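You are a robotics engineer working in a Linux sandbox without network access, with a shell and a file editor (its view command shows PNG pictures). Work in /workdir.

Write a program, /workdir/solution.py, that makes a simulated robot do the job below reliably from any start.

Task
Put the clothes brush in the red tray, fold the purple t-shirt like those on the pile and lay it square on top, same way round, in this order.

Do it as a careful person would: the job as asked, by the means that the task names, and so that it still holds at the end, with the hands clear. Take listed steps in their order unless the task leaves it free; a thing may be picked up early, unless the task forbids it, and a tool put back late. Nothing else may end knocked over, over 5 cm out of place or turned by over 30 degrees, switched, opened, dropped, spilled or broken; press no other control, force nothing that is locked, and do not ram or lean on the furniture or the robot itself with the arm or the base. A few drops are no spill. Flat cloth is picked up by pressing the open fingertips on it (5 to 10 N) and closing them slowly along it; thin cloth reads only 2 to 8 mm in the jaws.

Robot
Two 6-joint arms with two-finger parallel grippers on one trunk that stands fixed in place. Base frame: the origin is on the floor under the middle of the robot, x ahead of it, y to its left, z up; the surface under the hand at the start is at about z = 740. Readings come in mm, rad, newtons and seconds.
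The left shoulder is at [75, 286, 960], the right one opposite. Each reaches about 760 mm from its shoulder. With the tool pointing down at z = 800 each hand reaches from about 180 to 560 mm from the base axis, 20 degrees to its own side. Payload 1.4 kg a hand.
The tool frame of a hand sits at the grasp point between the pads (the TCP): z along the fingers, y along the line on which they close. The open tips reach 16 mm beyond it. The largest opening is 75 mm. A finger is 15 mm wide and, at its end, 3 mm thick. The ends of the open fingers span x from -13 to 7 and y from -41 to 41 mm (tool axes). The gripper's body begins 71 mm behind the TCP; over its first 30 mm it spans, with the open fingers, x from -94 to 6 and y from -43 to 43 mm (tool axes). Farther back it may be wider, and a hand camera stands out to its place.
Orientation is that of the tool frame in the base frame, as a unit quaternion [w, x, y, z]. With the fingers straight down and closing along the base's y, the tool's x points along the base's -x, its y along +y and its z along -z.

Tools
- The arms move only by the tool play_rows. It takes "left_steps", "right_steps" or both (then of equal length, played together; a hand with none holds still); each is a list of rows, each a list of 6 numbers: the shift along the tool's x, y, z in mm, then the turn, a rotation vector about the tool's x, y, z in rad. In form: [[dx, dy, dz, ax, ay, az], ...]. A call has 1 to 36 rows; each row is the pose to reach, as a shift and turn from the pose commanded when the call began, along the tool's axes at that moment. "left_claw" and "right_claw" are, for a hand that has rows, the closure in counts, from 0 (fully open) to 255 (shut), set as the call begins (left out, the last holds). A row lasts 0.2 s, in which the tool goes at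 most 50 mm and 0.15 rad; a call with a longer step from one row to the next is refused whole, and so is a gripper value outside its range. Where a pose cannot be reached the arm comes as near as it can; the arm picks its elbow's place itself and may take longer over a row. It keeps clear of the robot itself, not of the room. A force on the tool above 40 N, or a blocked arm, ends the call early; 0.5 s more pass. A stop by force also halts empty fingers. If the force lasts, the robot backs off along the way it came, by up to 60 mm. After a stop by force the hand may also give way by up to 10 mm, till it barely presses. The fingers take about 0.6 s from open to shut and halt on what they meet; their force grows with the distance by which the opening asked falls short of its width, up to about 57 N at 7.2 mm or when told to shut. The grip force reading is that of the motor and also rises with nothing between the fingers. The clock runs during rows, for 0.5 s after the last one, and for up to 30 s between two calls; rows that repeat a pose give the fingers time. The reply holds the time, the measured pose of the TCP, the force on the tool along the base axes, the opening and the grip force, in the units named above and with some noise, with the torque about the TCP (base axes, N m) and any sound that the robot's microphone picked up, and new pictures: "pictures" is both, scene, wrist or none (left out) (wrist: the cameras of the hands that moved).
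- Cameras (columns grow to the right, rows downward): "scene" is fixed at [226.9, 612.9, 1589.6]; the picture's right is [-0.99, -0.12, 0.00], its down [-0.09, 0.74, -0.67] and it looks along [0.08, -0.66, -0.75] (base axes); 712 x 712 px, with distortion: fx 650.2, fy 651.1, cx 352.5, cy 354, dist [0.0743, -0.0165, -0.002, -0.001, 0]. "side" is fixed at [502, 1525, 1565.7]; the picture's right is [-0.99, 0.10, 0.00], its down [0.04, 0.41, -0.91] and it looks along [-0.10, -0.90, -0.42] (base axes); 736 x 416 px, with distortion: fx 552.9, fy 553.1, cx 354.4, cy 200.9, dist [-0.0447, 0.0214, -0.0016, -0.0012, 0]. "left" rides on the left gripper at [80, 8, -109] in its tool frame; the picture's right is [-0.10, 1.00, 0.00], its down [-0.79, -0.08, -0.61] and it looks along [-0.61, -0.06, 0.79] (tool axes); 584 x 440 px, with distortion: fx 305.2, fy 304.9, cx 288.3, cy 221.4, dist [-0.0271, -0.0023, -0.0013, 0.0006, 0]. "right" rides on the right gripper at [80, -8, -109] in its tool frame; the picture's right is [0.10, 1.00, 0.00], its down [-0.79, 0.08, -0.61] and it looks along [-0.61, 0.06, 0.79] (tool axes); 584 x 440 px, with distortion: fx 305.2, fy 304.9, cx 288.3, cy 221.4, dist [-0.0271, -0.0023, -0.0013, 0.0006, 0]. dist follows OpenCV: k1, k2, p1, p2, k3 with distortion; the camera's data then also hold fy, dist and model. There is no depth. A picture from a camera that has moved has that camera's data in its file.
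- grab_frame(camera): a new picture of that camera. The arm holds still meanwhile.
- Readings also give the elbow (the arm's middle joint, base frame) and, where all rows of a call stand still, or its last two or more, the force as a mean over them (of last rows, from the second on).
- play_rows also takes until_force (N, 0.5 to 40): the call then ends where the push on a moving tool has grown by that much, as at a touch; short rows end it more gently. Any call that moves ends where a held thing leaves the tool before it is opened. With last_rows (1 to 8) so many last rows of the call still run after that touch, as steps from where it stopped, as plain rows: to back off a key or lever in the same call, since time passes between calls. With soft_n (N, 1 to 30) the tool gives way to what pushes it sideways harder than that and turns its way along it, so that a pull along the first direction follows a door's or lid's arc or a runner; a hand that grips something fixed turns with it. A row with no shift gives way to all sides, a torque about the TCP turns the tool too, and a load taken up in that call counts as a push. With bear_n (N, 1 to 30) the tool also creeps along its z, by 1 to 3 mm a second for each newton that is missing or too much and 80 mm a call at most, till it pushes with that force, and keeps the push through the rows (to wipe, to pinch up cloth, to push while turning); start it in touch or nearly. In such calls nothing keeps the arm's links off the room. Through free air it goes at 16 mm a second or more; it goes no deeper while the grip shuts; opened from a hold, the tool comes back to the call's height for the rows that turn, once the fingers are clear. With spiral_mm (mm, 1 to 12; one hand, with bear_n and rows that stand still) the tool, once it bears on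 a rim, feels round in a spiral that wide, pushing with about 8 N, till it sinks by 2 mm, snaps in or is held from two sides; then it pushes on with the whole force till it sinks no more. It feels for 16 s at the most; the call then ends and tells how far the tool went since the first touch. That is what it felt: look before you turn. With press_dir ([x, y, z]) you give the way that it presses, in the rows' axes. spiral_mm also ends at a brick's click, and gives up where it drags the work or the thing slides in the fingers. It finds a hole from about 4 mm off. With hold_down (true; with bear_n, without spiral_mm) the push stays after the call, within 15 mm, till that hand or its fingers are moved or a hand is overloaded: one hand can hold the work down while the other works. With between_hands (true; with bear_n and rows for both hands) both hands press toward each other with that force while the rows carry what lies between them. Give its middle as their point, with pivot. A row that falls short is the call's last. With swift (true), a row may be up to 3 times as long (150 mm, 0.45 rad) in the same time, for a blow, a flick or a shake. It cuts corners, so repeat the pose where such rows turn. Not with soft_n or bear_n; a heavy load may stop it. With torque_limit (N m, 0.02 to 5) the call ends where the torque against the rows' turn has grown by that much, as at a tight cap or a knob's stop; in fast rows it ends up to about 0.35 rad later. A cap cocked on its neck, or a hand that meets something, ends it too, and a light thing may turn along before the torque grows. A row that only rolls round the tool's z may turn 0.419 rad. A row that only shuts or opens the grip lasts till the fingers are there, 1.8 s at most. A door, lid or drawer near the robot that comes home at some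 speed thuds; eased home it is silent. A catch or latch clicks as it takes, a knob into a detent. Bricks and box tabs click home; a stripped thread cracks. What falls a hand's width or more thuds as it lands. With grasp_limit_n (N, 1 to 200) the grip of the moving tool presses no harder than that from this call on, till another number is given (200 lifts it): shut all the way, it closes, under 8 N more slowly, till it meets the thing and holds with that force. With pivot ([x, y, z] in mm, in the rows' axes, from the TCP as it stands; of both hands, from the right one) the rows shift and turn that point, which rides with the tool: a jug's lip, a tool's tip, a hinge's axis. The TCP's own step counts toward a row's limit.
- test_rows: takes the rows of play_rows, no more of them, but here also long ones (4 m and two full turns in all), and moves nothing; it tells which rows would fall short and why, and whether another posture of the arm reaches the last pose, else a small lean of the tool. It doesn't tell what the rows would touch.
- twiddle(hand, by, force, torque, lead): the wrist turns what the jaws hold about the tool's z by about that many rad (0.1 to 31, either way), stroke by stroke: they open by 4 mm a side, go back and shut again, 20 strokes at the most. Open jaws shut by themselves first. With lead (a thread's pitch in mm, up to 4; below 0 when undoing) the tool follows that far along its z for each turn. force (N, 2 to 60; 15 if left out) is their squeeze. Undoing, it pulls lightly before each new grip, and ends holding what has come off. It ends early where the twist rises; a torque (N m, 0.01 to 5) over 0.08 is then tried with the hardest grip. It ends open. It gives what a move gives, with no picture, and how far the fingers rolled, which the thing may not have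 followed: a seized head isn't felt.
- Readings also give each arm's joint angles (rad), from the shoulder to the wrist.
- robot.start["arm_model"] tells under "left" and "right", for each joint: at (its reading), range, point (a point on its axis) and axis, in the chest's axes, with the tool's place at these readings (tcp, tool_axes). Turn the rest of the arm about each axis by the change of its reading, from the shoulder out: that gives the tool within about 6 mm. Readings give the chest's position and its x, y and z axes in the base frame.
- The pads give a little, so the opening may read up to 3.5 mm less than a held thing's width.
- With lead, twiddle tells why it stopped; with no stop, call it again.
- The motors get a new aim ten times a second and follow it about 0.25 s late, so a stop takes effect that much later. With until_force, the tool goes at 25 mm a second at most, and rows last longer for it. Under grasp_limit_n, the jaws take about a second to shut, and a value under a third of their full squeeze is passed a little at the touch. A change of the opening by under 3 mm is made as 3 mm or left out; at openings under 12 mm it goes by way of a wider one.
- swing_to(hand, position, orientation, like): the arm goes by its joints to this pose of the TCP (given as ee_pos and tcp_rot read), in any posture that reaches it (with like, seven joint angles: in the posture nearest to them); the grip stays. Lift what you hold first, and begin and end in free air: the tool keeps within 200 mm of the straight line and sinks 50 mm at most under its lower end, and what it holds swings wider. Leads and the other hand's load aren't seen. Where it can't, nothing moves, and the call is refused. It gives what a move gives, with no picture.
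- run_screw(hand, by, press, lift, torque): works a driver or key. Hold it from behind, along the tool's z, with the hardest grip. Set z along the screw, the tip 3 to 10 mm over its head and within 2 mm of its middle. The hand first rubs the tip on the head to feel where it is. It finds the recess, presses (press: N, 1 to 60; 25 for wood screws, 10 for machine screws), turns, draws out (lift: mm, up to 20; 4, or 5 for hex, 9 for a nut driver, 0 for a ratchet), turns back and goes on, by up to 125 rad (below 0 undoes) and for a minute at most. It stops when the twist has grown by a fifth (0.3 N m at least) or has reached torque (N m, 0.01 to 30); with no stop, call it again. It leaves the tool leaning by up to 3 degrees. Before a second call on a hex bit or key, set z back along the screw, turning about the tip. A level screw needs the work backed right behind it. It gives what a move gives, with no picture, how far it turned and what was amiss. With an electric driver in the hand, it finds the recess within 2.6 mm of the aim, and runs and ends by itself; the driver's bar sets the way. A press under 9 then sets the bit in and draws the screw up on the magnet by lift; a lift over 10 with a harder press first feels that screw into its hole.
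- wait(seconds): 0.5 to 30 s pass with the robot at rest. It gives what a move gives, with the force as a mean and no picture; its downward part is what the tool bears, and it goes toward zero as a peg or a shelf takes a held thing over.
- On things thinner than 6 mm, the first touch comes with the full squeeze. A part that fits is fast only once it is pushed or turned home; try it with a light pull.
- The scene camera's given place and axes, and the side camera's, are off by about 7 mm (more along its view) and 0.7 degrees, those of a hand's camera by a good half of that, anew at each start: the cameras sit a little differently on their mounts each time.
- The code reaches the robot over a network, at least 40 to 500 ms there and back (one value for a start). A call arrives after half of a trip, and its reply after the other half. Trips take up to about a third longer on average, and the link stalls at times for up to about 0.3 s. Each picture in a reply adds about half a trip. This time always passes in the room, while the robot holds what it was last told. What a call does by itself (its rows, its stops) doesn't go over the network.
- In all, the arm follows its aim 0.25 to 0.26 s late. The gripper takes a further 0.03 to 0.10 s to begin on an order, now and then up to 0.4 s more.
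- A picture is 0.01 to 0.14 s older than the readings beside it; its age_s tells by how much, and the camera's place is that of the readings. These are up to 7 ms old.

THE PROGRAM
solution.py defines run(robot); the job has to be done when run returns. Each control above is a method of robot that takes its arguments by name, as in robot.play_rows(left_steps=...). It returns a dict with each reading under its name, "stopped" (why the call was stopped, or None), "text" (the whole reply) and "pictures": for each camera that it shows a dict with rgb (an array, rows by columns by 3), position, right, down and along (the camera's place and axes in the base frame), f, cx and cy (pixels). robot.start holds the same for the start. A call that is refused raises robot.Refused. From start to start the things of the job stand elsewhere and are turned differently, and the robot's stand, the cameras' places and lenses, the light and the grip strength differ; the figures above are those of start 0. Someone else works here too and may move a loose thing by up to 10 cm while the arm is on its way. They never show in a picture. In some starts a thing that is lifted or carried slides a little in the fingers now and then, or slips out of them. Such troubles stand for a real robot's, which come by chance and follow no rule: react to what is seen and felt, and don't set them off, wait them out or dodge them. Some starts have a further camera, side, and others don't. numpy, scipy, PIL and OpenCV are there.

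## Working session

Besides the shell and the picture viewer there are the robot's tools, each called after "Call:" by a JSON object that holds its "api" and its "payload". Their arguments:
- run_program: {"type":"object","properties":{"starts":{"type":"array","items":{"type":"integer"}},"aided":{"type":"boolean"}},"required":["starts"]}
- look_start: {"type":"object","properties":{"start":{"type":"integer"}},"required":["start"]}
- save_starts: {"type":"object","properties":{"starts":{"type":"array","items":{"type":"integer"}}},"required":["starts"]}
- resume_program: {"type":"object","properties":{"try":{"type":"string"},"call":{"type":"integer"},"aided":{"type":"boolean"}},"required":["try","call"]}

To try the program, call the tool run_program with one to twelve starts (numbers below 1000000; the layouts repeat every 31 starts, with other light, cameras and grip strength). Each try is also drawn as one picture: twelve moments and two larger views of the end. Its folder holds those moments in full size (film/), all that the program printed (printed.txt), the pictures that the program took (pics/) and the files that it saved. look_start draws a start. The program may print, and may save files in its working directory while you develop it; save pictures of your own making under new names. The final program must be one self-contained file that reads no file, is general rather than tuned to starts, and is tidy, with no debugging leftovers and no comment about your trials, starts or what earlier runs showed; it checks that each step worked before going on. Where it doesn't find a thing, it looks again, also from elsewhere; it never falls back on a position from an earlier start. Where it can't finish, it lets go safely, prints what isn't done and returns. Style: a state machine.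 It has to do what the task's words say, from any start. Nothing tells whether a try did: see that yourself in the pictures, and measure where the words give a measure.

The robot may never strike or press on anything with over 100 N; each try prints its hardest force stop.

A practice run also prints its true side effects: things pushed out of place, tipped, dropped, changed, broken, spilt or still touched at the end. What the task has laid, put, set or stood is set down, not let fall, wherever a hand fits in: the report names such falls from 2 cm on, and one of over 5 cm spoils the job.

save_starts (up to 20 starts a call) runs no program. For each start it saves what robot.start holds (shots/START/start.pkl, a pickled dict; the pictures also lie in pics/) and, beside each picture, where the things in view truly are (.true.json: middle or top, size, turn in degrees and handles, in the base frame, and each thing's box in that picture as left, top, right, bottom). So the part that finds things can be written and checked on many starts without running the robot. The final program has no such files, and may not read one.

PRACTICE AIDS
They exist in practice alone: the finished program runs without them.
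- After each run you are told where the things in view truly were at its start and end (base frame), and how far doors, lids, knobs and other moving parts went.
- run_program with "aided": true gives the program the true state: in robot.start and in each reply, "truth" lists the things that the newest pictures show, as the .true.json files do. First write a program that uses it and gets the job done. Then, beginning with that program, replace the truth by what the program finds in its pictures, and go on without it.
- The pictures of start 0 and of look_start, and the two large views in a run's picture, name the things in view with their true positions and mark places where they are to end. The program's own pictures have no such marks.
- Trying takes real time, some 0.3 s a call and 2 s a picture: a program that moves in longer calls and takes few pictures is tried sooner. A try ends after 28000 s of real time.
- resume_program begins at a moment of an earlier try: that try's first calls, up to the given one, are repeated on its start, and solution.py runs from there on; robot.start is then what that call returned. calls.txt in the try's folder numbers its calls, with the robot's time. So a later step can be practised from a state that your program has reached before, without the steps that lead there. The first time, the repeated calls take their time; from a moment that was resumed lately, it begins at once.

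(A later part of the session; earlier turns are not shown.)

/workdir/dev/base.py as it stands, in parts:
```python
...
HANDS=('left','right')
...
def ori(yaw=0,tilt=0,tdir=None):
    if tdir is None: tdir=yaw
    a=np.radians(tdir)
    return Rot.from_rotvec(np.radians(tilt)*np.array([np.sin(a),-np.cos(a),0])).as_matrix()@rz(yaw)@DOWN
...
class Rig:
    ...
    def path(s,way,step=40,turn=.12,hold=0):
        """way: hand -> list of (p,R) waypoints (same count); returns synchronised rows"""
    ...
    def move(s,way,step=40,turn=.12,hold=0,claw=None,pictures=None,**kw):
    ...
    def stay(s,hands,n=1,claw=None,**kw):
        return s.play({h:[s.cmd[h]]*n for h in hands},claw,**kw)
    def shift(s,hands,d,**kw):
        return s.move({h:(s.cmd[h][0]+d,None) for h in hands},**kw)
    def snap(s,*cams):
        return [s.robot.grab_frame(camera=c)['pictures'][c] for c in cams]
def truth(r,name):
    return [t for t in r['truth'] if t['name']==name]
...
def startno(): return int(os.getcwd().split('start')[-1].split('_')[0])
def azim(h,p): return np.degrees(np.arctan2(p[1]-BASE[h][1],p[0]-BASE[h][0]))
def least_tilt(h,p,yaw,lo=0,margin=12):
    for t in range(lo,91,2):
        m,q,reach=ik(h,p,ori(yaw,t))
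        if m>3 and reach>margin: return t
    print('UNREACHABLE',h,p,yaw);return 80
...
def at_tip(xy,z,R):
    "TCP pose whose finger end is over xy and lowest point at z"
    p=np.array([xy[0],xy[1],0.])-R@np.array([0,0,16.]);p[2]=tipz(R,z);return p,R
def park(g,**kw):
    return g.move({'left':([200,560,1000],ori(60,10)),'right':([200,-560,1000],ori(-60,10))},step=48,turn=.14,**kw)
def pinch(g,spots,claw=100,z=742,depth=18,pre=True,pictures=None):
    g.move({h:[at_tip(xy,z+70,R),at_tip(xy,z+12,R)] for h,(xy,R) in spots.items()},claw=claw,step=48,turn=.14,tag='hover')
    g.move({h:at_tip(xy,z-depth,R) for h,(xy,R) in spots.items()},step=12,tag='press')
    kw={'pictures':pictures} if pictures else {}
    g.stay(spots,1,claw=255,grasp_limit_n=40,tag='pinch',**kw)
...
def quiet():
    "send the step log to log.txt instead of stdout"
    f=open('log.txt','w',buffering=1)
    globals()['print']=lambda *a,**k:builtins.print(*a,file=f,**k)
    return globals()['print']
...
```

View /workdir/runs/006_start0/film.png

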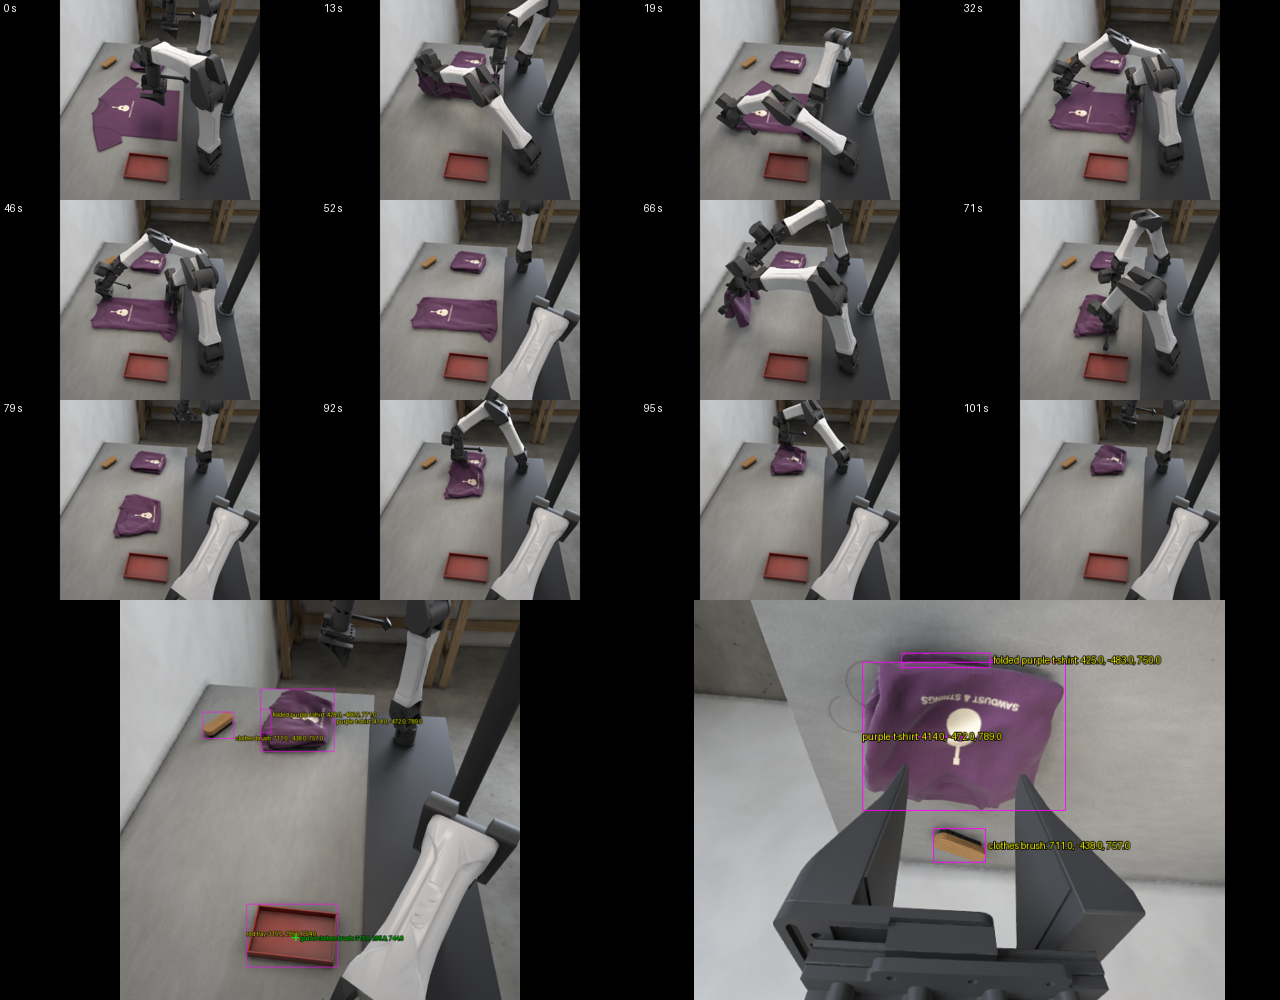

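```bash
cd /workdir; ls runs/007_start0/pics runs/008_start0/pics; cat dev/mont.py dev/om.py; cat runs/005_start0/solution.py; cat shots/0/pics/*scene*.true.json | head -150
```

```text
runs/007_start0/pics:
044_scene.json
044_scene.png
049_right.json
049_right.png
050_right.json
050_right.png
050_scene.json
050_scene.png
051_side.json
051_side.png
052_right.json
052_right.png
052_scene.json
052_scene.png
053_side.json
053_side.png
054_right.json
054_right.png
054_scene.json
054_scene.png
057_right.json
057_right.png
057_scene.json
057_scene.png
058_side.json
058_side.png

runs/008_start0/pics:
044_scene.json
044_scene.png
049_right.json
049_right.png
050_right.json
050_right.png
050_scene.json
050_scene.png
051_side.json
051_side.png
052_right.json
052_right.png
052_scene.json
052_scene.png
055_right.json
055_right.png
055_scene.json
055_scene.png
056_side.json
056_side.png
import sys,cv2,numpy as np,os
# usage: mont.py out cols height gain files...
out,cols,H,gain=sys.argv[1],int(sys.argv[2]),int(sys.argv[3]),float(sys.argv[4])
ims=[]
for f in sys.argv[5:]:
    crop=None
    if '@' in f: f,c=f.split('@');crop=list(map(int,c.split(',')))
    im=cv2.imread(f)
    if crop: im=im[crop[1]:crop[3],crop[0]:crop[2]]
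    im=cv2.resize(im,(int(im.shape[1]*H/im.shape[0]),H),interpolation=cv2.INTER_AREA if im.shape[0]>H else cv2.INTER_CUBIC)
    im=np.clip(im*gain,0,255).astype(np.uint8)
    cv2.putText(im,os.path.basename(f)[:-4],(3,14),0,.5,(0,255,255),1)
    ims.append(im)
rows=[np.hstack(ims[i:i+cols]) for i in range(0,len(ims),cols)]
W=max(r.shape[1] for r in rows)
cv2.imwrite(out,np.vstack([np.pad(r,((0,0),(0,W-r.shape[1]),(0,0))) for r in rows]))
import sys;sys.path.insert(0,'/workdir/dev')
from ortho import *
import os
# om.py out cols scale x0,x1,y0,y1,z files
out,cols,s=sys.argv[1],int(sys.argv[2]),float(sys.argv[3]);x0,x1,y0,y1,z=map(float,sys.argv[4].split(','))
ims=[]
for f in sys.argv[5:]:
    im=ortho(loadpic(f),z,x0,x1,y0,y1,s)[...,::-1].astype(np.float32)
    im=np.clip(im*200/np.percentile(im,90),0,255).astype(np.uint8).copy()
    for x in range(0,1000,100):
        for y in range(-800,700,100): cv2.drawMarker(im,(int((y1-y)*s),int((x1-x)*s)),(0,200,0),0,5)
    cv2.putText(im,f.split('/')[-3]+' '+os.path.basename(f)[:-4],(3,14),0,.45,(0,0,255),1);ims.append(im)
while len(ims)%cols:ims.append(ims[0]*0)
cv2.imwrite(out,np.vstack([np.hstack(ims[i:i+cols]) for i in range(0,len(ims),cols)]))
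import sys,os
sys.path.insert(0,'/workdir/dev')
from base import *
def side(g,s,x0,y,b,claw,H=200):
    far,near=('left','right') if s>0 else ('right','left')
    pf=np.array([x0+455,y]);pn=np.array([x0+36,y])
    def Rf(xy,z,lo=0):
        yaw=azim(far,xy)
        return ori(yaw,least_tilt(far,np.r_[xy,z+14],yaw,lo,18))
    Rn=ori(s*88,25)
    g.move({far:([430,s*250,930],ori(0,20)),near:([270,-s*130,930],ori(s*70,20))},step=48,turn=.14,tag='pre')
    pinch(g,{far:(pf,Rf(pf,742)),near:(pn,Rn)},claw)
    def way(pts):
        w={far:[],near:[]}
        for v,z in pts:
            f=pf+[0,s*v];n=pn+[0,s*v]
            w[far].append(at_tip(f,742+z,Rf(f,742+z,36)));w[near].append(at_tip(n,742+z,Rn))
        return w
    g.move(way([(0,25),(-.4*H,.55*H),(-H,H)]),step=30,hold=1,tag='up',pictures='scene')
    g.snap('side')
    g.move(way([(-H+30,H-25),(b-25,25),(b,6)]),step=22,tag='down')
    g.stay(HANDS,1,claw=claw,tag='open')
    g.move({h:[(g.cmd[h][0]+[0,0,70],None),w] for h,w in {far:([400,s*400,980],ori(s*20,20)),near:([260,-s*350,980],ori(s*20,10))}.items()},step=48,turn=.14,tag='away')
    park(g,pictures='scene')
    print(truth(g.last,'purple t-shirt'))
    return truth(g.last,'purple t-shirt')[0]
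def middle(g,x,ys,claw,H=275):
    sp={'left':(np.array([x,ys+88]),ori(-90,28)),'right':(np.array([x,ys-88]),ori(90,28))}
    g.move({'left':([400,280,930],ori(-50,20)),'right':([400,-280,930],ori(50,20))},step=48,turn=.14,tag='pre')
    pinch(g,sp,claw,z=746,pictures='both')
    ry=lambda a:Rot.from_euler('y',-a,degrees=True).as_matrix()
    def way(pts): return {h:[at_tip(xy+[u,0],742+z,ry(a)@R) for u,z,a in pts] for h,(xy,R) in sp.items()}
    g.move(way([(0,30,0),(80,150,25),(170,H,50)]),step=30,hold=2,tag='up',pictures='both')
    g.snap('side')
    g.move(way([(140,H-25,45),(-100,35,0),(-130,14,-10)]),step=22,tag='down',pictures='both')
    g.stay(HANDS,1,claw=claw,tag='open')
    g.move({h:[(g.cmd[h][0]+[0,s*30,70],None),([300,s*400,980],ori(0,10))] for h,s in (('left',1),('right',-1))},step=48,turn=.14,tag='away')
    park(g,pictures='scene')
    print(truth(g.last,'purple t-shirt'))
def run(robot):
    g=Rig(robot);V=startno()//31
    t=truth(robot.start,'purple t-shirt')[0]
    x0=t['own_corners'][0][0];yc=t['neck'][1]
    claw=[100,145,175][V]
    t=side(g,1,x0,yc+107,35,claw)
    t=side(g,-1,x0,t['neck'][1]-107,5,claw)
    middle(g,x0+245,t['neck'][1],claw)
{"time_s": 0.0, "things": [{"name": "clothes brush", "centre": [711.0, -438.0, 757.0], "size": [44.0, 130.0, 34.0], "yaw": -27.0, "tilt": 0, "foot_top_z": [740.0, 774.0], "box": [147, 199, 202, 246]}, {"name": "red tray", "top": [315.0, 295.0, 744.0], "size": [102.0, 182.0], "yaw": -90.0}, {"name": "purple t-shirt", "centre": [444.0, -40.0, 742.0], "corners": [[184.0, -222.0, 743.0], [571.0, -315.0, 743.0], [571.0, 234.0, 743.0], [184.0, 142.0, 742.0]], "top_z": 747.0, "own_corners": [[184.0, 142.0, 742.0], [184.0, -222.0, 743.0], [571.0, -315.0, 743.0], [571.0, 234.0, 743.0]], "lies_open": 1.0, "neck": [668.0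, -40.0, 742.0], "box": [110, 270, 427, 541]}, {"name": "folded purple t-shirt", "centre": [428.0, -477.0, 771.0], "size": [215.0, 244.0, 21.0], "yaw": -96.0, "tilt": 0, "foot_top_z": [761.0, 781.0], "box": [248, 214, 366, 248]}, {"name": "folded purple t-shirt", "centre": [425.0, -478.0, 750.0], "size": [215.0, 244.0, 21.0], "yaw": -99.0, "tilt": 0, "foot_top_z": [738.0, 762.0], "box": [251, 233, 373, 260]}, {"name": "red tray", "centre": [315.0, 295.0, 754.0], "size": [110.0, 190.0, 28.0], "yaw": -90.0, "tilt": 0, "foot_top_z": [740.0, 768.0], "box": [225, 541, 387, 653]}]}
```

```bash
cd /workdir; python dev/mont.py view/a.png 4 330 1.4 runs/006_start0/pics/043_scene.png@100,180,460,540 runs/006_start0/pics/049_scene.png@100,150,460,510 runs/006_start0/pics/051_scene.png@150,120,420,390 runs/006_start0/pics/054_scene.png@200,130,420,300 runs/006_start0/pics/054_right.png runs/007_start0/pics/057_right.png runs/008_start0/pics/055_right.png; python dev/mont.py view/b.png 3 330 1.4 runs/006_start0/pics/050_side.png@250,120,500,330 runs/006_start0/pics/055_side.png@280,120,480,250 runs/007_start0/pics/053_side.png@250,100,500,310 runs/007_start0/pics/058_side.png@280,120,480,250 runs/008_start0/pics/051_side.png@250,120,500,330 runs/008_start0/pics/056_side.png@280,120,480,250
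```

```text
(no output)
```

View /workdir/view/a.png

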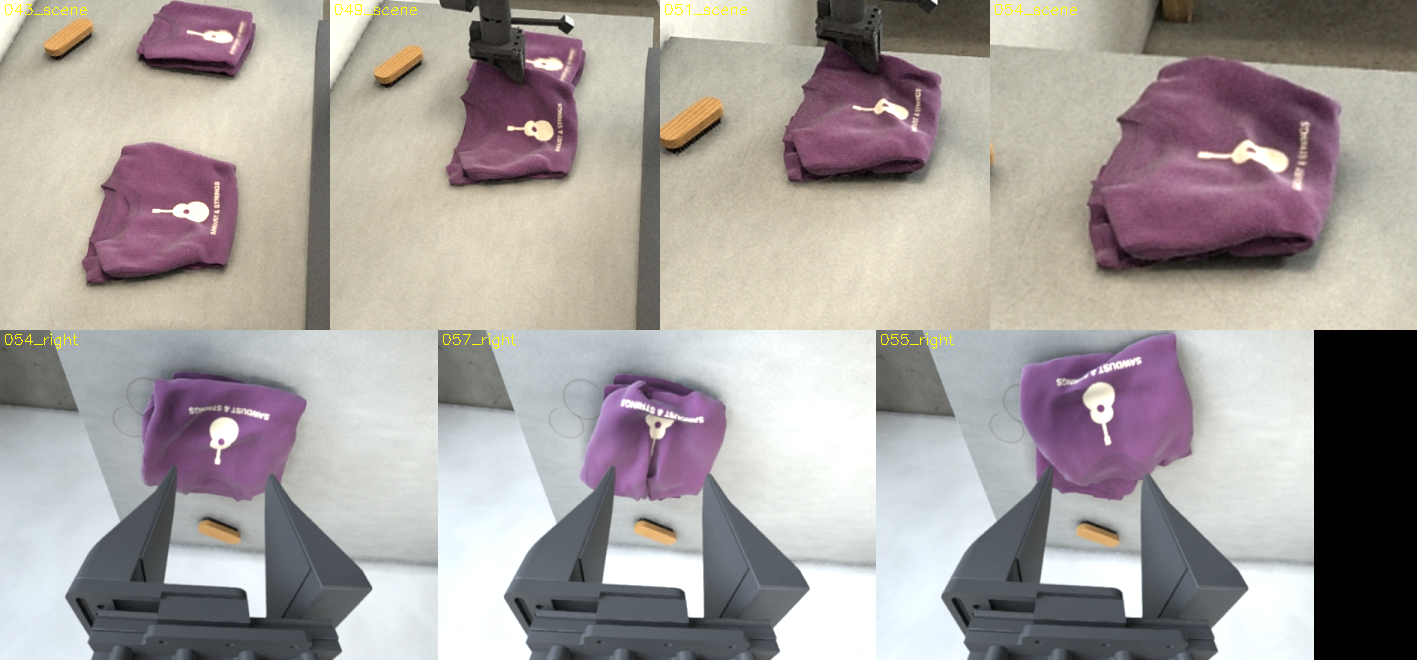

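View /workdir/view/b.png

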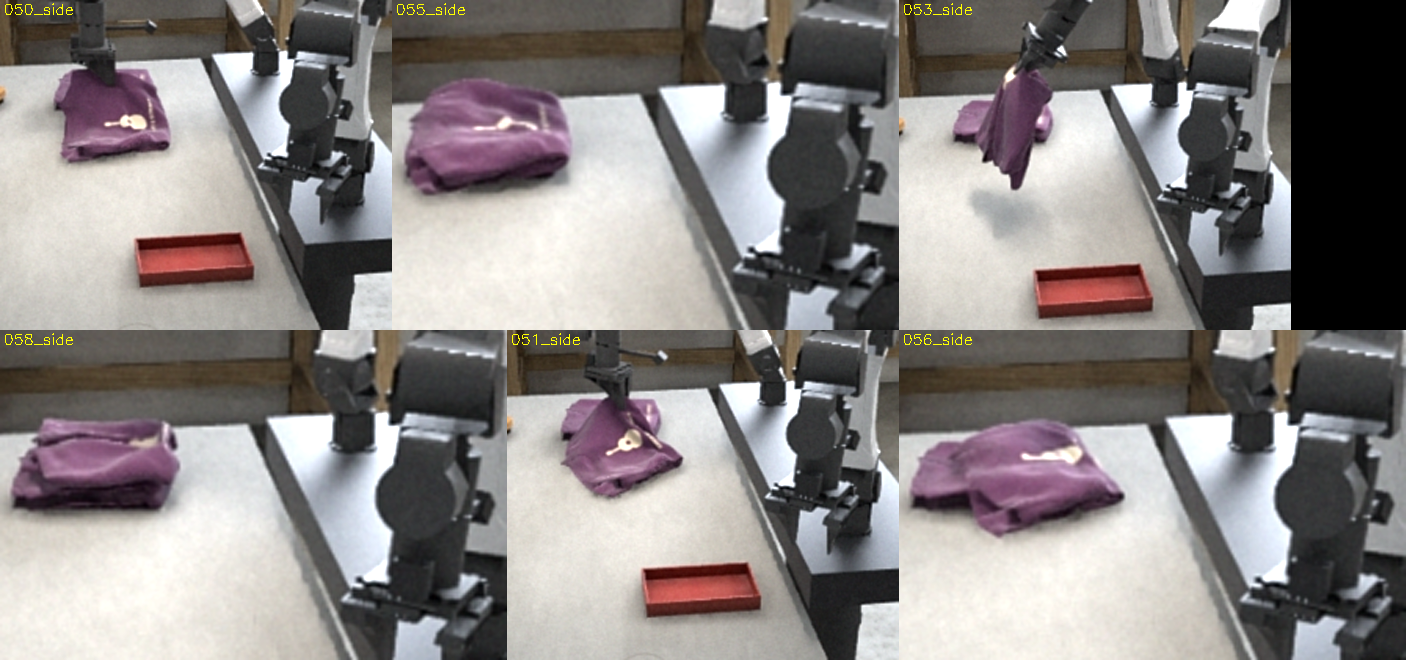

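```bash
cd /workdir; which gcc cc g++ clang; python -c "import numba" ; cat dev/layouts.py; python dev/summ.py | head -40
cat > solution.py <<'EOF'
import sys,os
sys.path.insert(0,'/workdir/dev')
from base import *
S={'left':1,'right':-1}
def utop(v): return np.interp(v,[59,107,152,278],[495,477,460,383])
def run(robot):
    log=quiet();g=Rig(robot);V=startno()//31%12
    t=truth(robot.start,'purple t-shirt')[0]
    x0=t['own_corners'][0][0];yc=t['neck'][1]
    v=[102,130,152,175,195,215,235,255,102,152,195,215][V];fast=V>=8
    u=utop(v+15)-12
    xy={h:np.array([x0+u,yc+S[h]*v]) for h in HANDS}
    yaw={h:azim(h,xy[h]) for h in HANDS}
    def R(h,p,z,lo=0): return ori(yaw[h],least_tilt(h,np.r_[p,z+14],yaw[h],lo,18))
    g.move({h:([430,S[h]*250,930],ori(0,20)) for h in HANDS},step=48,turn=.14,tag='pre')
    pinch(g,{h:(xy[h],R(h,xy[h],742)) for h in HANDS},100)
    def way(pts): return {h:[at_tip((x,xy[h][1]),742+z,R(h,(x,xy[h][1]),742+z,lo)) for x,z,lo in pts] for h in HANDS}
    xe=205+490-u
    xh=xe+u
    g.move(way([(x0+u,30,35),(x0+u,200,45),(xh+10,u-40,65),(xh+30,u+25,70)]),step=45,hold=2,tag='up',pictures='scene')
    g.snap('side')
    if not fast:
        g.move(way([(xh,u-5,60),(xe+30+u*.55,u*.55,30),(xe+30+120,130,10)]),step=30,tag='down',pictures='scene');g.snap('side')
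        g.move(way([(xe+30,35,0),(xe,12,0)]),step=25,tag='down2',pictures='scene')
    else:
        g.move(way([(xh,u-5,60),(xe+30+u*.55,u*.55,30),(xe+30+120,130,10),(xe+30,35,0),(xe,12,0)]),step=49,turn=.149,tag='down',pictures='scene')
    g.stay(HANDS,1,claw=100,tag='open')
    g.shift(HANDS,[10,0,90])
    park(g,pictures='scene');g.snap('side')
    log(truth(g.last,'purple t-shirt'))
EOF
```

```text
import json,glob,numpy as np
def layout(i):
    o={}
    for f in glob.glob(f'/workdir/shots/{i%31}/pics/*.true.json'):
        for t in json.load(open(f))['things']:
            if t['name']=='clothes brush':o['brush']=t
            elif t['name']=='purple t-shirt':o['shirt']=t
            elif t['name']=='red tray' and 'centre' in t:o['tray']=t
            elif t['name'].startswith('folded') and t['centre'][2]>760:o['pile']=t
    return o
if __name__=='__main__':
    for i in range(31):
        o=layout(i);c=np.array(o['pile']['centre'][:2]);a=np.radians(o['pile']['yaw']+90)
        u=np.array([np.cos(a),np.sin(a)]);v=np.array([-u[1],u[0]])
        d=lambda p,b=(60,300):int(np.linalg.norm(p-b))
        nl=c-112*u+95*v;fl=c+122*u+95*v;nr=c-112*u-95*v
        b=np.array(o['brush']['centre'][:2]);az=np.degrees(np.arctan2(b[1]+300,b[0]-60))
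        rel=(o['brush']['yaw']+90-az+90)%180-90
        print(i,'x0',o['shirt']['own_corners'][0][0],'yc',o['shirt']['neck'][1],'rot',o['pile']['yaw']+90,'NL',nl.round(),d(nl),'FL',fl.round(),d(fl),'NR',nr.round(),d(nr,(60,-300)),'| brush r',d(b,(60,-300)),'rel',int(rel))
--- 0 ['scene', 'right', 'left', 'side'] L [264.7, 68.7, 990.3] R [243.0, -489.2, 982.3] scene [ 226.9  612.9 1589.6] [ 0.0801 -0.6617 -0.7455] 650.2 chest [-0.1, 0.0, 959.9]
    clothes brush [711.0, -438.0, 757.0] [44.0, 130.0, 34.0] -27.0 [740.0, 774.0]
    folded purple t-shirt [428.0, -477.0, 771.0] [215.0, 244.0, 21.0] -96.0 [761.0, 781.0]
    folded purple t-shirt [425.0, -478.0, 750.0] [215.0, 244.0, 21.0] -99.0 [738.0, 762.0]
    purple t-shirt [444.0, -40.0, 742.0] own [[184.0, 142.0, 742.0], [184.0, -222.0, 743.0], [571.0, -315.0, 743.0], [571.0, 234.0, 743.0]] neck [668.0, -40.0, 742.0] 747.0
    red tray [315.0, 295.0, 754.0] [110.0, 190.0, 28.0] -90.0 [740.0, 768.0]
--- 1 ['scene', 'right', 'left', 'side'] L [319.7, 229.6, 951.3] R [268.9, -51.1, 951.8] scene [ 350.8  977.1 1818.7] [-0.0355 -0.6694 -0.742 ] 843.7 chest [0.0, 0.1, 960.0]
    clothes brush [625.0, -345.0, 757.0] [44.0, 130.0, 34.0] 123.0 [740.0, 774.0]
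    folded purple t-shirt [356.0, -301.0, 771.0] [215.0, 244.0, 21.0] -107.0 [761.0, 781.0]
    folded purple t-shirt [355.0, -299.0, 750.0] [215.0, 244.0, 21.0] -109.0 [738.0, 762.0]
    purple t-shirt [444.0, 110.0, 742.0] own [[184.0, 292.0, 742.0], [184.0, -72.0, 743.0], [571.0, -165.0, 743.0], [571.0, 384.0, 743.0]] neck [668.0, 110.0, 742.0] 747.0
    red tray [315.0, 445.0, 754.0] [110.0, 190.0, 28.0] -90.0 [740.0, 768.0]
--- 2 ['scene', 'right', 'left', 'side'] L [260.4, 80.0, 1008.3] R [299.0, -557.2, 952.8] scene [ 431.5  740.3 1397. ] [-0.1851 -0.7693 -0.6115] 657.0 chest [0.1, -0.0, 960.2]
    clothes brush [612.0, -432.0, 757.0] [44.0, 130.0, 34.0] -29.0 [740.0, 774.0]
    folded purple t-shirt [348.0, -462.0, 771.0] [215.0, 244.0, 21.0] -90.0 [761.0, 781.0]
    folded purple t-shirt [345.0, -459.0, 750.0] [215.0, 244.0, 21.0] -92.0 [738.0, 762.0]
    purple t-shirt [444.0, -40.0, 742.0] own [[184.0, 142.0, 742.0], [184.0, -222.0, 743.0], [571.0, -315.0, 743.0], [571.0, 234.0, 743.0]] neck [668.0, -40.0, 742.0] 747.0
    red tray [315.0, 295.0, 754.0] [110.0, 190.0, 28.0] -90.0 [740.0, 768.0]
--- 3 ['scene', 'right', 'left', 'side'] L [264.4, 63.9, 995.8] R [242.3, -484.7, 985.0] scene [ 724.5  623.9 1426.2] [-0.4454 -0.6261 -0.64  ] 538.6 chest [-0.0, 0.1, 959.9]
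    clothes brush [574.0, -418.0, 757.0] [44.0, 130.0, 34.0] 133.0 [740.0, 774.0]
    folded purple t-shirt [342.0, -473.0, 771.0] [215.0, 244.0, 21.0] -92.0 [761.0, 781.0]
    folded purple t-shirt [339.0, -471.0, 750.0] [215.0, 244.0, 21.0] -94.0 [738.0, 762.0]
    purple t-shirt [444.0, -40.0, 742.0] own [[184.0, 142.0, 742.0], [184.0, -222.0, 743.0], [571.0, -315.0, 743.0], [571.0, 234.0, 743.0]] neck [668.0, -40.0, 742.0] 747.0
    red tray [315.0, 295.0, 754.0] [110.0, 190.0, 28.0] -90.0 [740.0, 768.0]
--- 4 ['scene', 'right', 'left', 'side'] L [256.2, 90.5, 1004.2] R [245.7, -481.6, 992.4] scene [ 409.2  700.5 2005.8] [-0.0396 -0.5324 -0.8456] 926.1 chest [0.0, -0.1, 960.1]
    clothes brush [733.0, -397.0, 757.0] [44.0, 130.0, 34.0] 52.0 [740.0, 774.0]
    folded purple t-shirt [336.0, -460.0, 771.0] [215.0, 244.0, 21.0] -90.0 [761.0, 781.0]
    folded purple t-shirt [333.0, -457.0, 750.0] [215.0, 244.0, 21.0] -93.0 [738.0, 762.0]
    purple t-shirt [444.0, -40.0, 742.0] own [[184.0, 142.0, 742.0], [184.0, -222.0, 743.0], [571.0, -315.0, 743.0], [571.0, 234.0, 743.0]] neck [668.0, -40.0, 742.0] 747.0
    red tray [315.0, 295.0, 754.0] [110.0, 190.0, 28.0] -90.0 [740.0, 768.0]
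--- 5 ['scene', 'right', 'left', 'side'] L [335.7, 272.4, 997.4] R [291.5, -419.7, 950.0] scene [ 263.3  833.6 1419.4] [ 0.041  -0.7654 -0.6423] 653.8 chest [0.0, 0.0, 960.1]
    clothes brush [711.0, -269.0, 757.0] [44.0, 130.0, 34.0] -105.0 [740.0, 774.0]
    folded purple t-shirt [395.0, -299.0, 771.0] [215.0, 244.0, 21.0] -80.0 [761.0, 781.0]
    folded purple t-shirt [395.0, -289.0, 750.0] [215.0, 244.0, 21.0] -83.0 [738.0, 762.0]
    purple t-shirt [444.0, 110.0, 742.0] own [[184.0, 292.0, 742.0], [184.0, -72.0, 743.0], [571.0, -164.0, 743.0], [571.0, 384.0, 743.0]] neck [668.0, 110.0, 742.0] 747.0
    red tray [315.0, 445.0, 754.0] [110.0, 190.0, 28.0] -90.0 [740.0, 768.0]
--- 6 ['scene', 'right', 'left', 'side'] L [312.3, 116.2, 987.3] R [306.3, -549.6, 953.4] scene [ 697.3  418.1 1734.3] [-0.2941 -0.4035 -0.8664] 478.4 chest [-0.1, 0.1, 960.2]
    clothes brush [733.0, -392.0, 757.0] [44.0, 130.0, 34.0] -43.0 [740.0, 774.0]
    folded purple t-shirt [350.0, -420.0, 771.0] [215.0, 244.0, 21.0] -99.0 [761.0, 781.0]
    folded purple t-shirt [348.0, -424.0, 750.0] [215.0, 244.0, 21.0] -102.0 [738.0, 762.0]
which: no gcc in (/usr/local/sbin:/usr/local/bin:/usr/sbin:/usr/bin:/sbin:/bin)
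which: no cc in (/usr/local/sbin:/usr/local/bin:/usr/sbin:/usr/bin:/sbin:/bin)
which: no g++ in (/usr/local/sbin:/usr/local/bin:/usr/sbin:/usr/bin:/sbin:/bin)
which: no clang in (/usr/local/sbin:/usr/local/bin:/usr/sbin:/usr/bin:/sbin:/bin)
Traceback (most recent call last):
  File "<string>", line 1, in <module>
    import numba
ModuleNotFoundError: No module named 'numba'
Traceback (most recent call last):
  File "/workdir/dev/summ.py", line 14, in <module>
    print('   ',t['name'],t['centre'],'own',t.get('own_corners'),'neck',t.get('neck'),t['top_z'])
    ~~~~~^^^^^^^^^^^^^^^^^^^^^^^^^^^^^^^^^^^^^^^^^^^^^^^^^^^^^^^^^^^^^^^^^^^^^^^^^^^^^^^^^^^^^^^^
BrokenPipeError: [Errno 32] Broken pipe
```

Call:
{"api": "run_program", "payload": {"starts": [0,31,62,93,124,155,186,217,248,279,310,341], "aided": true}}

```text
start 0: the program ran to its end; ended at 26 s after 13 calls; force stops 0; side effects: none; picture: runs/009_start0/film.png
truly, at the start (base frame, mm): clothes brush middle [711.0, -438.0, 757.0], turned -27.0 degrees; red tray top [315.0, 295.0, 744.0], turned -90.0 degrees; purple t-shirt middle [444.0, -40.0, 742.0], its own corners (two of the hem, then the upper outer ends) [[184.0, 142.0, 742.0], [184.0, -222.0, 743.0], [571.0, -315.0, 743.0], [571.0, 234.0, 743.0]], the middle of its top edge [668.0, -40.0, 742.0], 100% lying open; folded purple t-shirt middle [428.0, -477.0, 771.0], turned -96.0 degrees; folded purple t-shirt middle [425.0, -478.0, 750.0], turned -99.0 degrees; red tray middle [315.0, 295.0, 754.0], turned -90.0 degrees
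truly, at the end (base frame, mm): clothes brush middle [711.0, -438.0, 757.0], turned -27.0 degrees; red tray top [315.0, 295.0, 744.0], turned -90.0 degrees; purple t-shirt middle [380.0, -28.0, 748.0], its own corners (two of the hem, then the upper outer ends) [[572.0, 136.0, 742.0], [555.0, -174.0, 742.0], [371.0, -184.0, 744.0], [349.0, 97.0, 753.0]], the middle of its top edge [270.0, -34.0, 746.0], 63% lying open; folded purple t-shirt middle [428.0, -477.0, 771.0], turned -96.0 degrees; folded purple t-shirt middle [425.0, -478.0, 750.0], turned -99.0 degrees; red tray middle [315.0, 295.0, 754.0], turned -90.0 degrees

start 31: the program ran to its end; ended at 30 s after 13 calls; force stops 0; side effects: none; picture: runs/009_start31/film.png
truly, at the start (base frame, mm): clothes brush middle [711.0, -438.0, 757.0], turned -27.0 degrees; red tray top [315.0, 295.0, 744.0], turned -90.0 degrees; purple t-shirt middle [444.0, -40.0, 742.0], its own corners (two of the hem, then the upper outer ends) [[184.0, 142.0, 742.0], [184.0, -222.0, 743.0], [571.0, -315.0, 743.0], [571.0, 234.0, 743.0]], the middle of its top edge [668.0, -40.0, 742.0], 100% lying open; folded purple t-shirt middle [428.0, -477.0, 771.0], turned -96.0 degrees; folded purple t-shirt middle [425.0, -478.0, 750.0], turned -99.0 degrees; red tray middle [315.0, 295.0, 754.0], turned -90.0 degrees
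truly, at the end (base frame, mm): clothes brush middle [711.0, -438.0, 757.0], turned -27.0 degrees; red tray top [315.0, 295.0, 744.0], turned -90.0 degrees; purple t-shirt middle [385.0, -30.0, 747.0], its own corners (two of the hem, then the upper outer ends) [[540.0, 126.0, 741.0], [625.0, -178.0, 749.0], [340.0, -176.0, 759.0], [332.0, 106.0, 750.0]], the middle of its top edge [287.0, -41.0, 746.0], 74% lying open; folded purple t-shirt middle [428.0, -477.0, 771.0], turned -96.0 degrees; folded purple t-shirt middle [425.0, -478.0, 750.0], turned -99.0 degrees; red tray middle [315.0, 295.0, 754.0], turned -90.0 degrees

start 62: the program ran to its end; ended at 32 s after 13 calls; force stops 0; side effects: none; picture: runs/009_start62/film.png
truly, at the start (base frame, mm): clothes brush middle [711.0, -438.0, 757.0], turned -27.0 degrees; red tray top [315.0, 295.0, 744.0], turned -90.0 degrees; purple t-shirt middle [444.0, -40.0, 742.0], its own corners (two of the hem, then the upper outer ends) [[184.0, 142.0, 742.0], [184.0, -222.0, 743.0], [571.0, -315.0, 743.0], [571.0, 234.0, 743.0]], the middle of its top edge [668.0, -40.0, 742.0], 100% lying open; folded purple t-shirt middle [428.0, -477.0, 771.0], turned -96.0 degrees; folded purple t-shirt middle [425.0, -478.0, 750.0], turned -99.0 degrees; red tray middle [315.0, 295.0, 754.0], turned -90.0 degrees
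truly, at the end (base frame, mm): clothes brush middle [711.0, -438.0, 757.0], turned -27.0 degrees; red tray top [315.0, 295.0, 744.0], turned -90.0 degrees; purple t-shirt middle [406.0, -28.0, 746.0], its own corners (two of the hem, then the upper outer ends) [[582.0, 116.0, 742.0], [649.0, -192.0, 752.0], [359.0, -212.0, 741.0], [320.0, 189.0, 760.0]], the middle of its top edge [299.0, -45.0, 746.0], 80% lying open; folded purple t-shirt middle [428.0, -477.0, 771.0], turned -96.0 degrees; folded purple t-shirt middle [425.0, -478.0, 750.0], turned -99.0 degrees; red tray middle [315.0, 295.0, 754.0], turned -90.0 degrees

start 93: the program ran to its end; ended at 22 s after 13 calls; force stops 0; side effects: none; picture: runs/009_start93/film.png
truly, at the start (base frame, mm): clothes brush middle [711.0, -438.0, 757.0], turned -27.0 degrees; red tray top [315.0, 295.0, 744.0], turned -90.0 degrees; purple t-shirt middle [444.0, -40.0, 742.0], its own corners (two of the hem, then the upper outer ends) [[184.0, 142.0, 742.0], [184.0, -222.0, 743.0], [571.0, -315.0, 743.0], [571.0, 234.0, 743.0]], the middle of its top edge [668.0, -40.0, 742.0], 100% lying open; folded purple t-shirt middle [428.0, -477.0, 771.0], turned -96.0 degrees; folded purple t-shirt middle [425.0, -478.0, 750.0], turned -99.0 degrees; red tray middle [315.0, 295.0, 754.0], turned -90.0 degrees
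truly, at the end (base frame, mm): clothes brush middle [711.0, -438.0, 757.0], turned -27.0 degrees; red tray top [315.0, 295.0, 744.0], turned -90.0 degrees; purple t-shirt middle [416.0, -47.0, 747.0], its own corners (two of the hem, then the upper outer ends) [[592.0, 90.0, 742.0], [657.0, -211.0, 744.0], [334.0, -260.0, 755.0], [324.0, 152.0, 741.0]], the middle of its top edge [326.0, -48.0, 746.0], 80% lying open; folded purple t-shirt middle [428.0, -477.0, 771.0], turned -96.0 degrees; folded purple t-shirt middle [425.0, -478.0, 750.0], turned -99.0 degrees; red tray middle [315.0, 295.0, 754.0], turned -90.0 degrees

start 124: the program ran to its end; ended at 26 s after 13 calls; force stops 0; side effects: none; picture: runs/009_start124/film.png
truly, at the start (base frame, mm): clothes brush middle [711.0, -438.0, 757.0], turned -27.0 degrees; red tray top [315.0, 295.0, 744.0], turned -90.0 degrees; purple t-shirt middle [444.0, -40.0, 742.0], its own corners (two of the hem, then the upper outer ends) [[184.0, 142.0, 742.0], [184.0, -222.0, 743.0], [571.0, -315.0, 743.0], [571.0, 234.0, 743.0]], the middle of its top edge [668.0, -40.0, 742.0], 100% lying open; red tray middle [315.0, 295.0, 754.0], turned -90.0 degrees; folded purple t-shirt middle [428.0, -477.0, 771.0], turned -96.0 degrees; folded purple t-shirt middle [425.0, -478.0, 750.0], turned -99.0 degrees
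truly, at the end (base frame, mm): clothes brush middle [711.0, -438.0, 757.0], turned -27.0 degrees; red tray top [315.0, 295.0, 744.0], turned -90.0 degrees; purple t-shirt middle [421.0, -50.0, 745.0], its own corners (two of the hem, then the upper outer ends) [[660.0, 134.0, 750.0], [660.0, -224.0, 742.0], [302.0, -314.0, 755.0], [316.0, 206.0, 751.0]], the middle of its top edge [355.0, -48.0, 746.0], 83% lying open; folded purple t-shirt middle [428.0, -477.0, 771.0], turned -96.0 degrees; folded purple t-shirt middle [425.0, -478.0, 750.0], turned -99.0 degrees; red tray middle [315.0, 295.0, 754.0], turned -90.0 degrees

start 155: the program ran to its end; ended at 24 s after 13 calls; force stops 0; side effects: none; picture: runs/009_start155/film.png
truly, at the start (base frame, mm): clothes brush middle [711.0, -438.0, 757.0], turned -27.0 degrees; red tray top [315.0, 295.0, 744.0], turned -90.0 degrees; purple t-shirt middle [444.0, -40.0, 742.0], its own corners (two of the hem, then the upper outer ends) [[184.0, 142.0, 742.0], [184.0, -222.0, 743.0], [571.0, -315.0, 743.0], [571.0, 234.0, 743.0]], the middle of its top edge [668.0, -40.0, 742.0], 100% lying open; folded purple t-shirt middle [428.0, -477.0, 771.0], turned -96.0 degrees; folded purple t-shirt middle [425.0, -478.0, 750.0], turned -99.0 degrees; red tray middle [315.0, 295.0, 754.0], turned -90.0 degrees
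truly, at the end (base frame, mm): clothes brush middle [711.0, -438.0, 757.0], turned -27.0 degrees; red tray top [315.0, 295.0, 744.0], turned -90.0 degrees; purple t-shirt middle [421.0, -48.0, 746.0], its own corners (two of the hem, then the upper outer ends) [[655.0, 133.0, 742.0], [655.0, -227.0, 747.0], [314.0, -297.0, 758.0], [312.0, 199.0, 754.0]], the middle of its top edge [371.0, -49.0, 747.0], 80% lying open; folded purple t-shirt middle [428.0, -477.0, 771.0], turned -96.0 degrees; folded purple t-shirt middle [425.0, -478.0, 750.0], turned -99.0 degrees; red tray middle [315.0, 295.0, 754.0], turned -90.0 degrees

start 186: the program ran to its end; ended at 27 s after 13 calls; force stops 0; side effects: none; picture: runs/009_start186/film.png
truly, at the start (base frame, mm): clothes brush middle [711.0, -438.0, 757.0], turned -27.0 degrees; red tray top [315.0, 295.0, 744.0], turned -90.0 degrees; purple t-shirt middle [444.0, -40.0, 742.0], its own corners (two of the hem, then the upper outer ends) [[184.0, 142.0, 742.0], [184.0, -222.0, 743.0], [571.0, -315.0, 743.0], [571.0, 234.0, 743.0]], the middle of its top edge [668.0, -40.0, 742.0], 100% lying open; folded purple t-shirt middle [428.0, -477.0, 771.0], turned -96.0 degrees; folded purple t-shirt middle [425.0, -478.0, 750.0], turned -99.0 degrees; red tray middle [315.0, 295.0, 754.0], turned -90.0 degrees
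truly, at the end (base frame, mm): clothes brush middle [711.0, -438.0, 757.0], turned -27.0 degrees; red tray top [315.0, 295.0, 744.0], turned -90.0 degrees; purple t-shirt middle [419.0, -47.0, 745.0], its own corners (two of the hem, then the upper outer ends) [[659.0, 130.0, 742.0], [654.0, -229.0, 745.0], [317.0, -301.0, 756.0], [309.0, 219.0, 756.0]], the middle of its top edge [390.0, -46.0, 746.0], 78% lying open; folded purple t-shirt middle [428.0, -477.0, 771.0], turned -96.0 degrees; folded purple t-shirt middle [425.0, -478.0, 750.0], turned -99.0 degrees; red tray middle [315.0, 295.0, 754.0], turned -90.0 degrees

start 217: the program ran to its end; ended at 23 s after 13 calls; force stops 0; side effects: none; picture: runs/009_start217/film.png
truly, at the start (base frame, mm): clothes brush middle [711.0, -438.0, 757.0], turned -27.0 degrees; red tray top [315.0, 295.0, 744.0], turned -90.0 degrees; purple t-shirt middle [444.0, -40.0, 742.0], its own corners (two of the hem, then the upper outer ends) [[184.0, 142.0, 742.0], [184.0, -222.0, 743.0], [571.0, -315.0, 743.0], [571.0, 234.0, 743.0]], the middle of its top edge [668.0, -40.0, 742.0], 100% lying open; folded purple t-shirt middle [428.0, -477.0, 771.0], turned -96.0 degrees; folded purple t-shirt middle [425.0, -478.0, 750.0], turned -99.0 degrees; red tray middle [315.0, 295.0, 754.0], turned -90.0 degrees
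truly, at the end (base frame, mm): clothes brush middle [711.0, -438.0, 757.0], turned -27.0 degrees; red tray top [315.0, 295.0, 744.0], turned -90.0 degrees; purple t-shirt middle [420.0, -40.0, 745.0], its own corners (two of the hem, then the upper outer ends) [[653.0, 139.0, 742.0], [649.0, -222.0, 743.0], [323.0, -298.0, 744.0], [327.0, 220.0, 745.0]], the middle of its top edge [411.0, -40.0, 746.0], 76% lying open; folded purple t-shirt middle [428.0, -477.0, 771.0], turned -96.0 degrees; folded purple t-shirt middle [425.0, -478.0, 750.0], turned -99.0 degrees; red tray middle [315.0, 295.0, 754.0], turned -90.0 degrees

start 248: the program ran to its end; ended at 19 s after 11 calls; force stops 0; side effects: none; picture: runs/009_start248/film.png
truly, at the start (base frame, mm): clothes brush middle [711.0, -438.0, 757.0], turned -27.0 degrees; red tray top [315.0, 295.0, 744.0], turned -90.0 degrees; purple t-shirt middle [444.0, -40.0, 742.0], its own corners (two of the hem, then the upper outer ends) [[184.0, 142.0, 742.0], [184.0, -222.0, 743.0], [571.0, -315.0, 743.0], [571.0, 234.0, 743.0]], the middle of its top edge [668.0, -40.0, 742.0], 100% lying open; folded purple t-shirt middle [428.0, -477.0, 771.0], turned -96.0 degrees; folded purple t-shirt middle [425.0, -478.0, 750.0], turned -99.0 degrees; red tray middle [315.0, 295.0, 754.0], turned -90.0 degrees
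truly, at the end (base frame, mm): clothes brush middle [711.0, -438.0, 757.0], turned -27.0 degrees; red tray top [315.0, 295.0, 744.0], turned -90.0 degrees; purple t-shirt middle [701.0, -46.0, 775.0], its own corners (two of the hem, then the upper outer ends) [[644.0, 70.0, 743.0], [695.0, -195.0, 741.0], [745.0, -181.0, 741.0], [733.0, 52.0, 744.0]], the middle of its top edge [703.0, -62.0, 799.0], 18% lying open; folded purple t-shirt middle [428.0, -477.0, 771.0], turned -96.0 degrees; folded purple t-shirt middle [425.0, -478.0, 750.0], turned -99.0 degrees; red tray middle [315.0, 295.0, 754.0], turned -90.0 degrees

start 279: the program ran to its end; ended at 21 s after 11 calls; force stops 0; side effects: none; picture: runs/009_start279/film.png
truly, at the start (base frame, mm): clothes brush middle [711.0, -438.0, 757.0], turned -27.0 degrees; red tray top [315.0, 295.0, 744.0], turned -90.0 degrees; purple t-shirt middle [444.0, -40.0, 742.0], its own corners (two of the hem, then the upper outer ends) [[184.0, 142.0, 742.0], [184.0, -222.0, 743.0], [571.0, -315.0, 743.0], [571.0, 234.0, 743.0]], the middle of its top edge [668.0, -40.0, 742.0], 100% lying open; folded purple t-shirt middle [428.0, -477.0, 771.0], turned -96.0 degrees; folded purple t-shirt middle [425.0, -478.0, 750.0], turned -99.0 degrees; red tray middle [315.0, 295.0, 754.0], turned -90.0 degrees
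truly, at the end (base frame, mm): clothes brush middle [711.0, -438.0, 757.0], turned -27.0 degrees; red tray top [315.0, 295.0, 744.0], turned -90.0 degrees; purple t-shirt middle [412.0, -27.0, 747.0], its own corners (two of the hem, then the upper outer ends) [[571.0, 116.0, 749.0], [653.0, -186.0, 757.0], [354.0, -201.0, 741.0], [339.0, 132.0, 756.0]], the middle of its top edge [292.0, -43.0, 746.0], 76% lying open; folded purple t-shirt middle [428.0, -477.0, 771.0], turned -96.0 degrees; folded purple t-shirt middle [425.0, -478.0, 750.0], turned -99.0 degrees; red tray middle [315.0, 295.0, 754.0], turned -90.0 degrees

start 310: the program ran to its end; ended at 22 s after 11 calls; force stops 0; side effects: none; picture: runs/009_start310/film.png
truly, at the start (base frame, mm): clothes brush middle [711.0, -438.0, 757.0], turned -27.0 degrees; red tray top [315.0, 295.0, 744.0], turned -90.0 degrees; purple t-shirt middle [444.0, -40.0, 742.0], its own corners (two of the hem, then the upper outer ends) [[184.0, 142.0, 742.0], [184.0, -222.0, 743.0], [571.0, -315.0, 743.0], [571.0, 234.0, 743.0]], the middle of its top edge [668.0, -40.0, 742.0], 100% lying open; folded purple t-shirt middle [428.0, -477.0, 771.0], turned -96.0 degrees; folded purple t-shirt middle [425.0, -478.0, 750.0], turned -99.0 degrees; red tray middle [315.0, 295.0, 754.0], turned -90.0 degrees
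truly, at the end (base frame, mm): clothes brush middle [711.0, -438.0, 757.0], turned -27.0 degrees; red tray top [315.0, 295.0, 744.0], turned -90.0 degrees; purple t-shirt middle [416.0, -46.0, 746.0], its own corners (two of the hem, then the upper outer ends) [[652.0, 139.0, 742.0], [658.0, -219.0, 742.0], [328.0, -294.0, 757.0], [317.0, 202.0, 741.0]], the middle of its top edge [349.0, -46.0, 746.0], 83% lying open; folded purple t-shirt middle [428.0, -477.0, 771.0], turned -96.0 degrees; folded purple t-shirt middle [425.0, -478.0, 750.0], turned -99.0 degrees; red tray middle [315.0, 295.0, 754.0], turned -90.0 degrees

start 341: the program ran to its end; ended at 23 s after 11 calls; force stops 0; side effects: none; picture: runs/009_start341/film.png
truly, at the start (base frame, mm): clothes brush middle [711.0, -438.0, 757.0], turned -27.0 degrees; red tray top [315.0, 295.0, 744.0], turned -90.0 degrees; purple t-shirt middle [444.0, -40.0, 742.0], its own corners (two of the hem, then the upper outer ends) [[184.0, 142.0, 742.0], [184.0, -222.0, 743.0], [571.0, -315.0, 743.0], [571.0, 234.0, 743.0]], the middle of its top edge [668.0, -40.0, 742.0], 100% lying open; folded purple t-shirt middle [428.0, -477.0, 771.0], turned -96.0 degrees; folded purple t-shirt middle [425.0, -478.0, 750.0], turned -99.0 degrees; red tray middle [315.0, 295.0, 754.0], turned -90.0 degrees
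truly, at the end (base frame, mm): clothes brush middle [711.0, -438.0, 757.0], turned -27.0 degrees; red tray top [315.0, 295.0, 744.0], turned -90.0 degrees; purple t-shirt middle [416.0, -51.0, 745.0], its own corners (two of the hem, then the upper outer ends) [[661.0, 125.0, 742.0], [652.0, -236.0, 745.0], [307.0, -299.0, 758.0], [301.0, 205.0, 751.0]], the middle of its top edge [368.0, -47.0, 746.0], 81% lying open; folded purple t-shirt middle [428.0, -477.0, 771.0], turned -96.0 degrees; folded purple t-shirt middle [425.0, -478.0, 750.0], turned -99.0 degrees; red tray middle [315.0, 295.0, 754.0], turned -90.0 degrees
```

```bash
ls /workdir/runs
```

```text
003_start0
004_start0
004_start31
005_start0
005_start31
005_start62
006_start0
007_start0
008_start0
009_start0
009_start124
009_start155
009_start186
009_start217
009_start248
009_start279
009_start31
009_start310
009_start341
009_start62
009_start93
```

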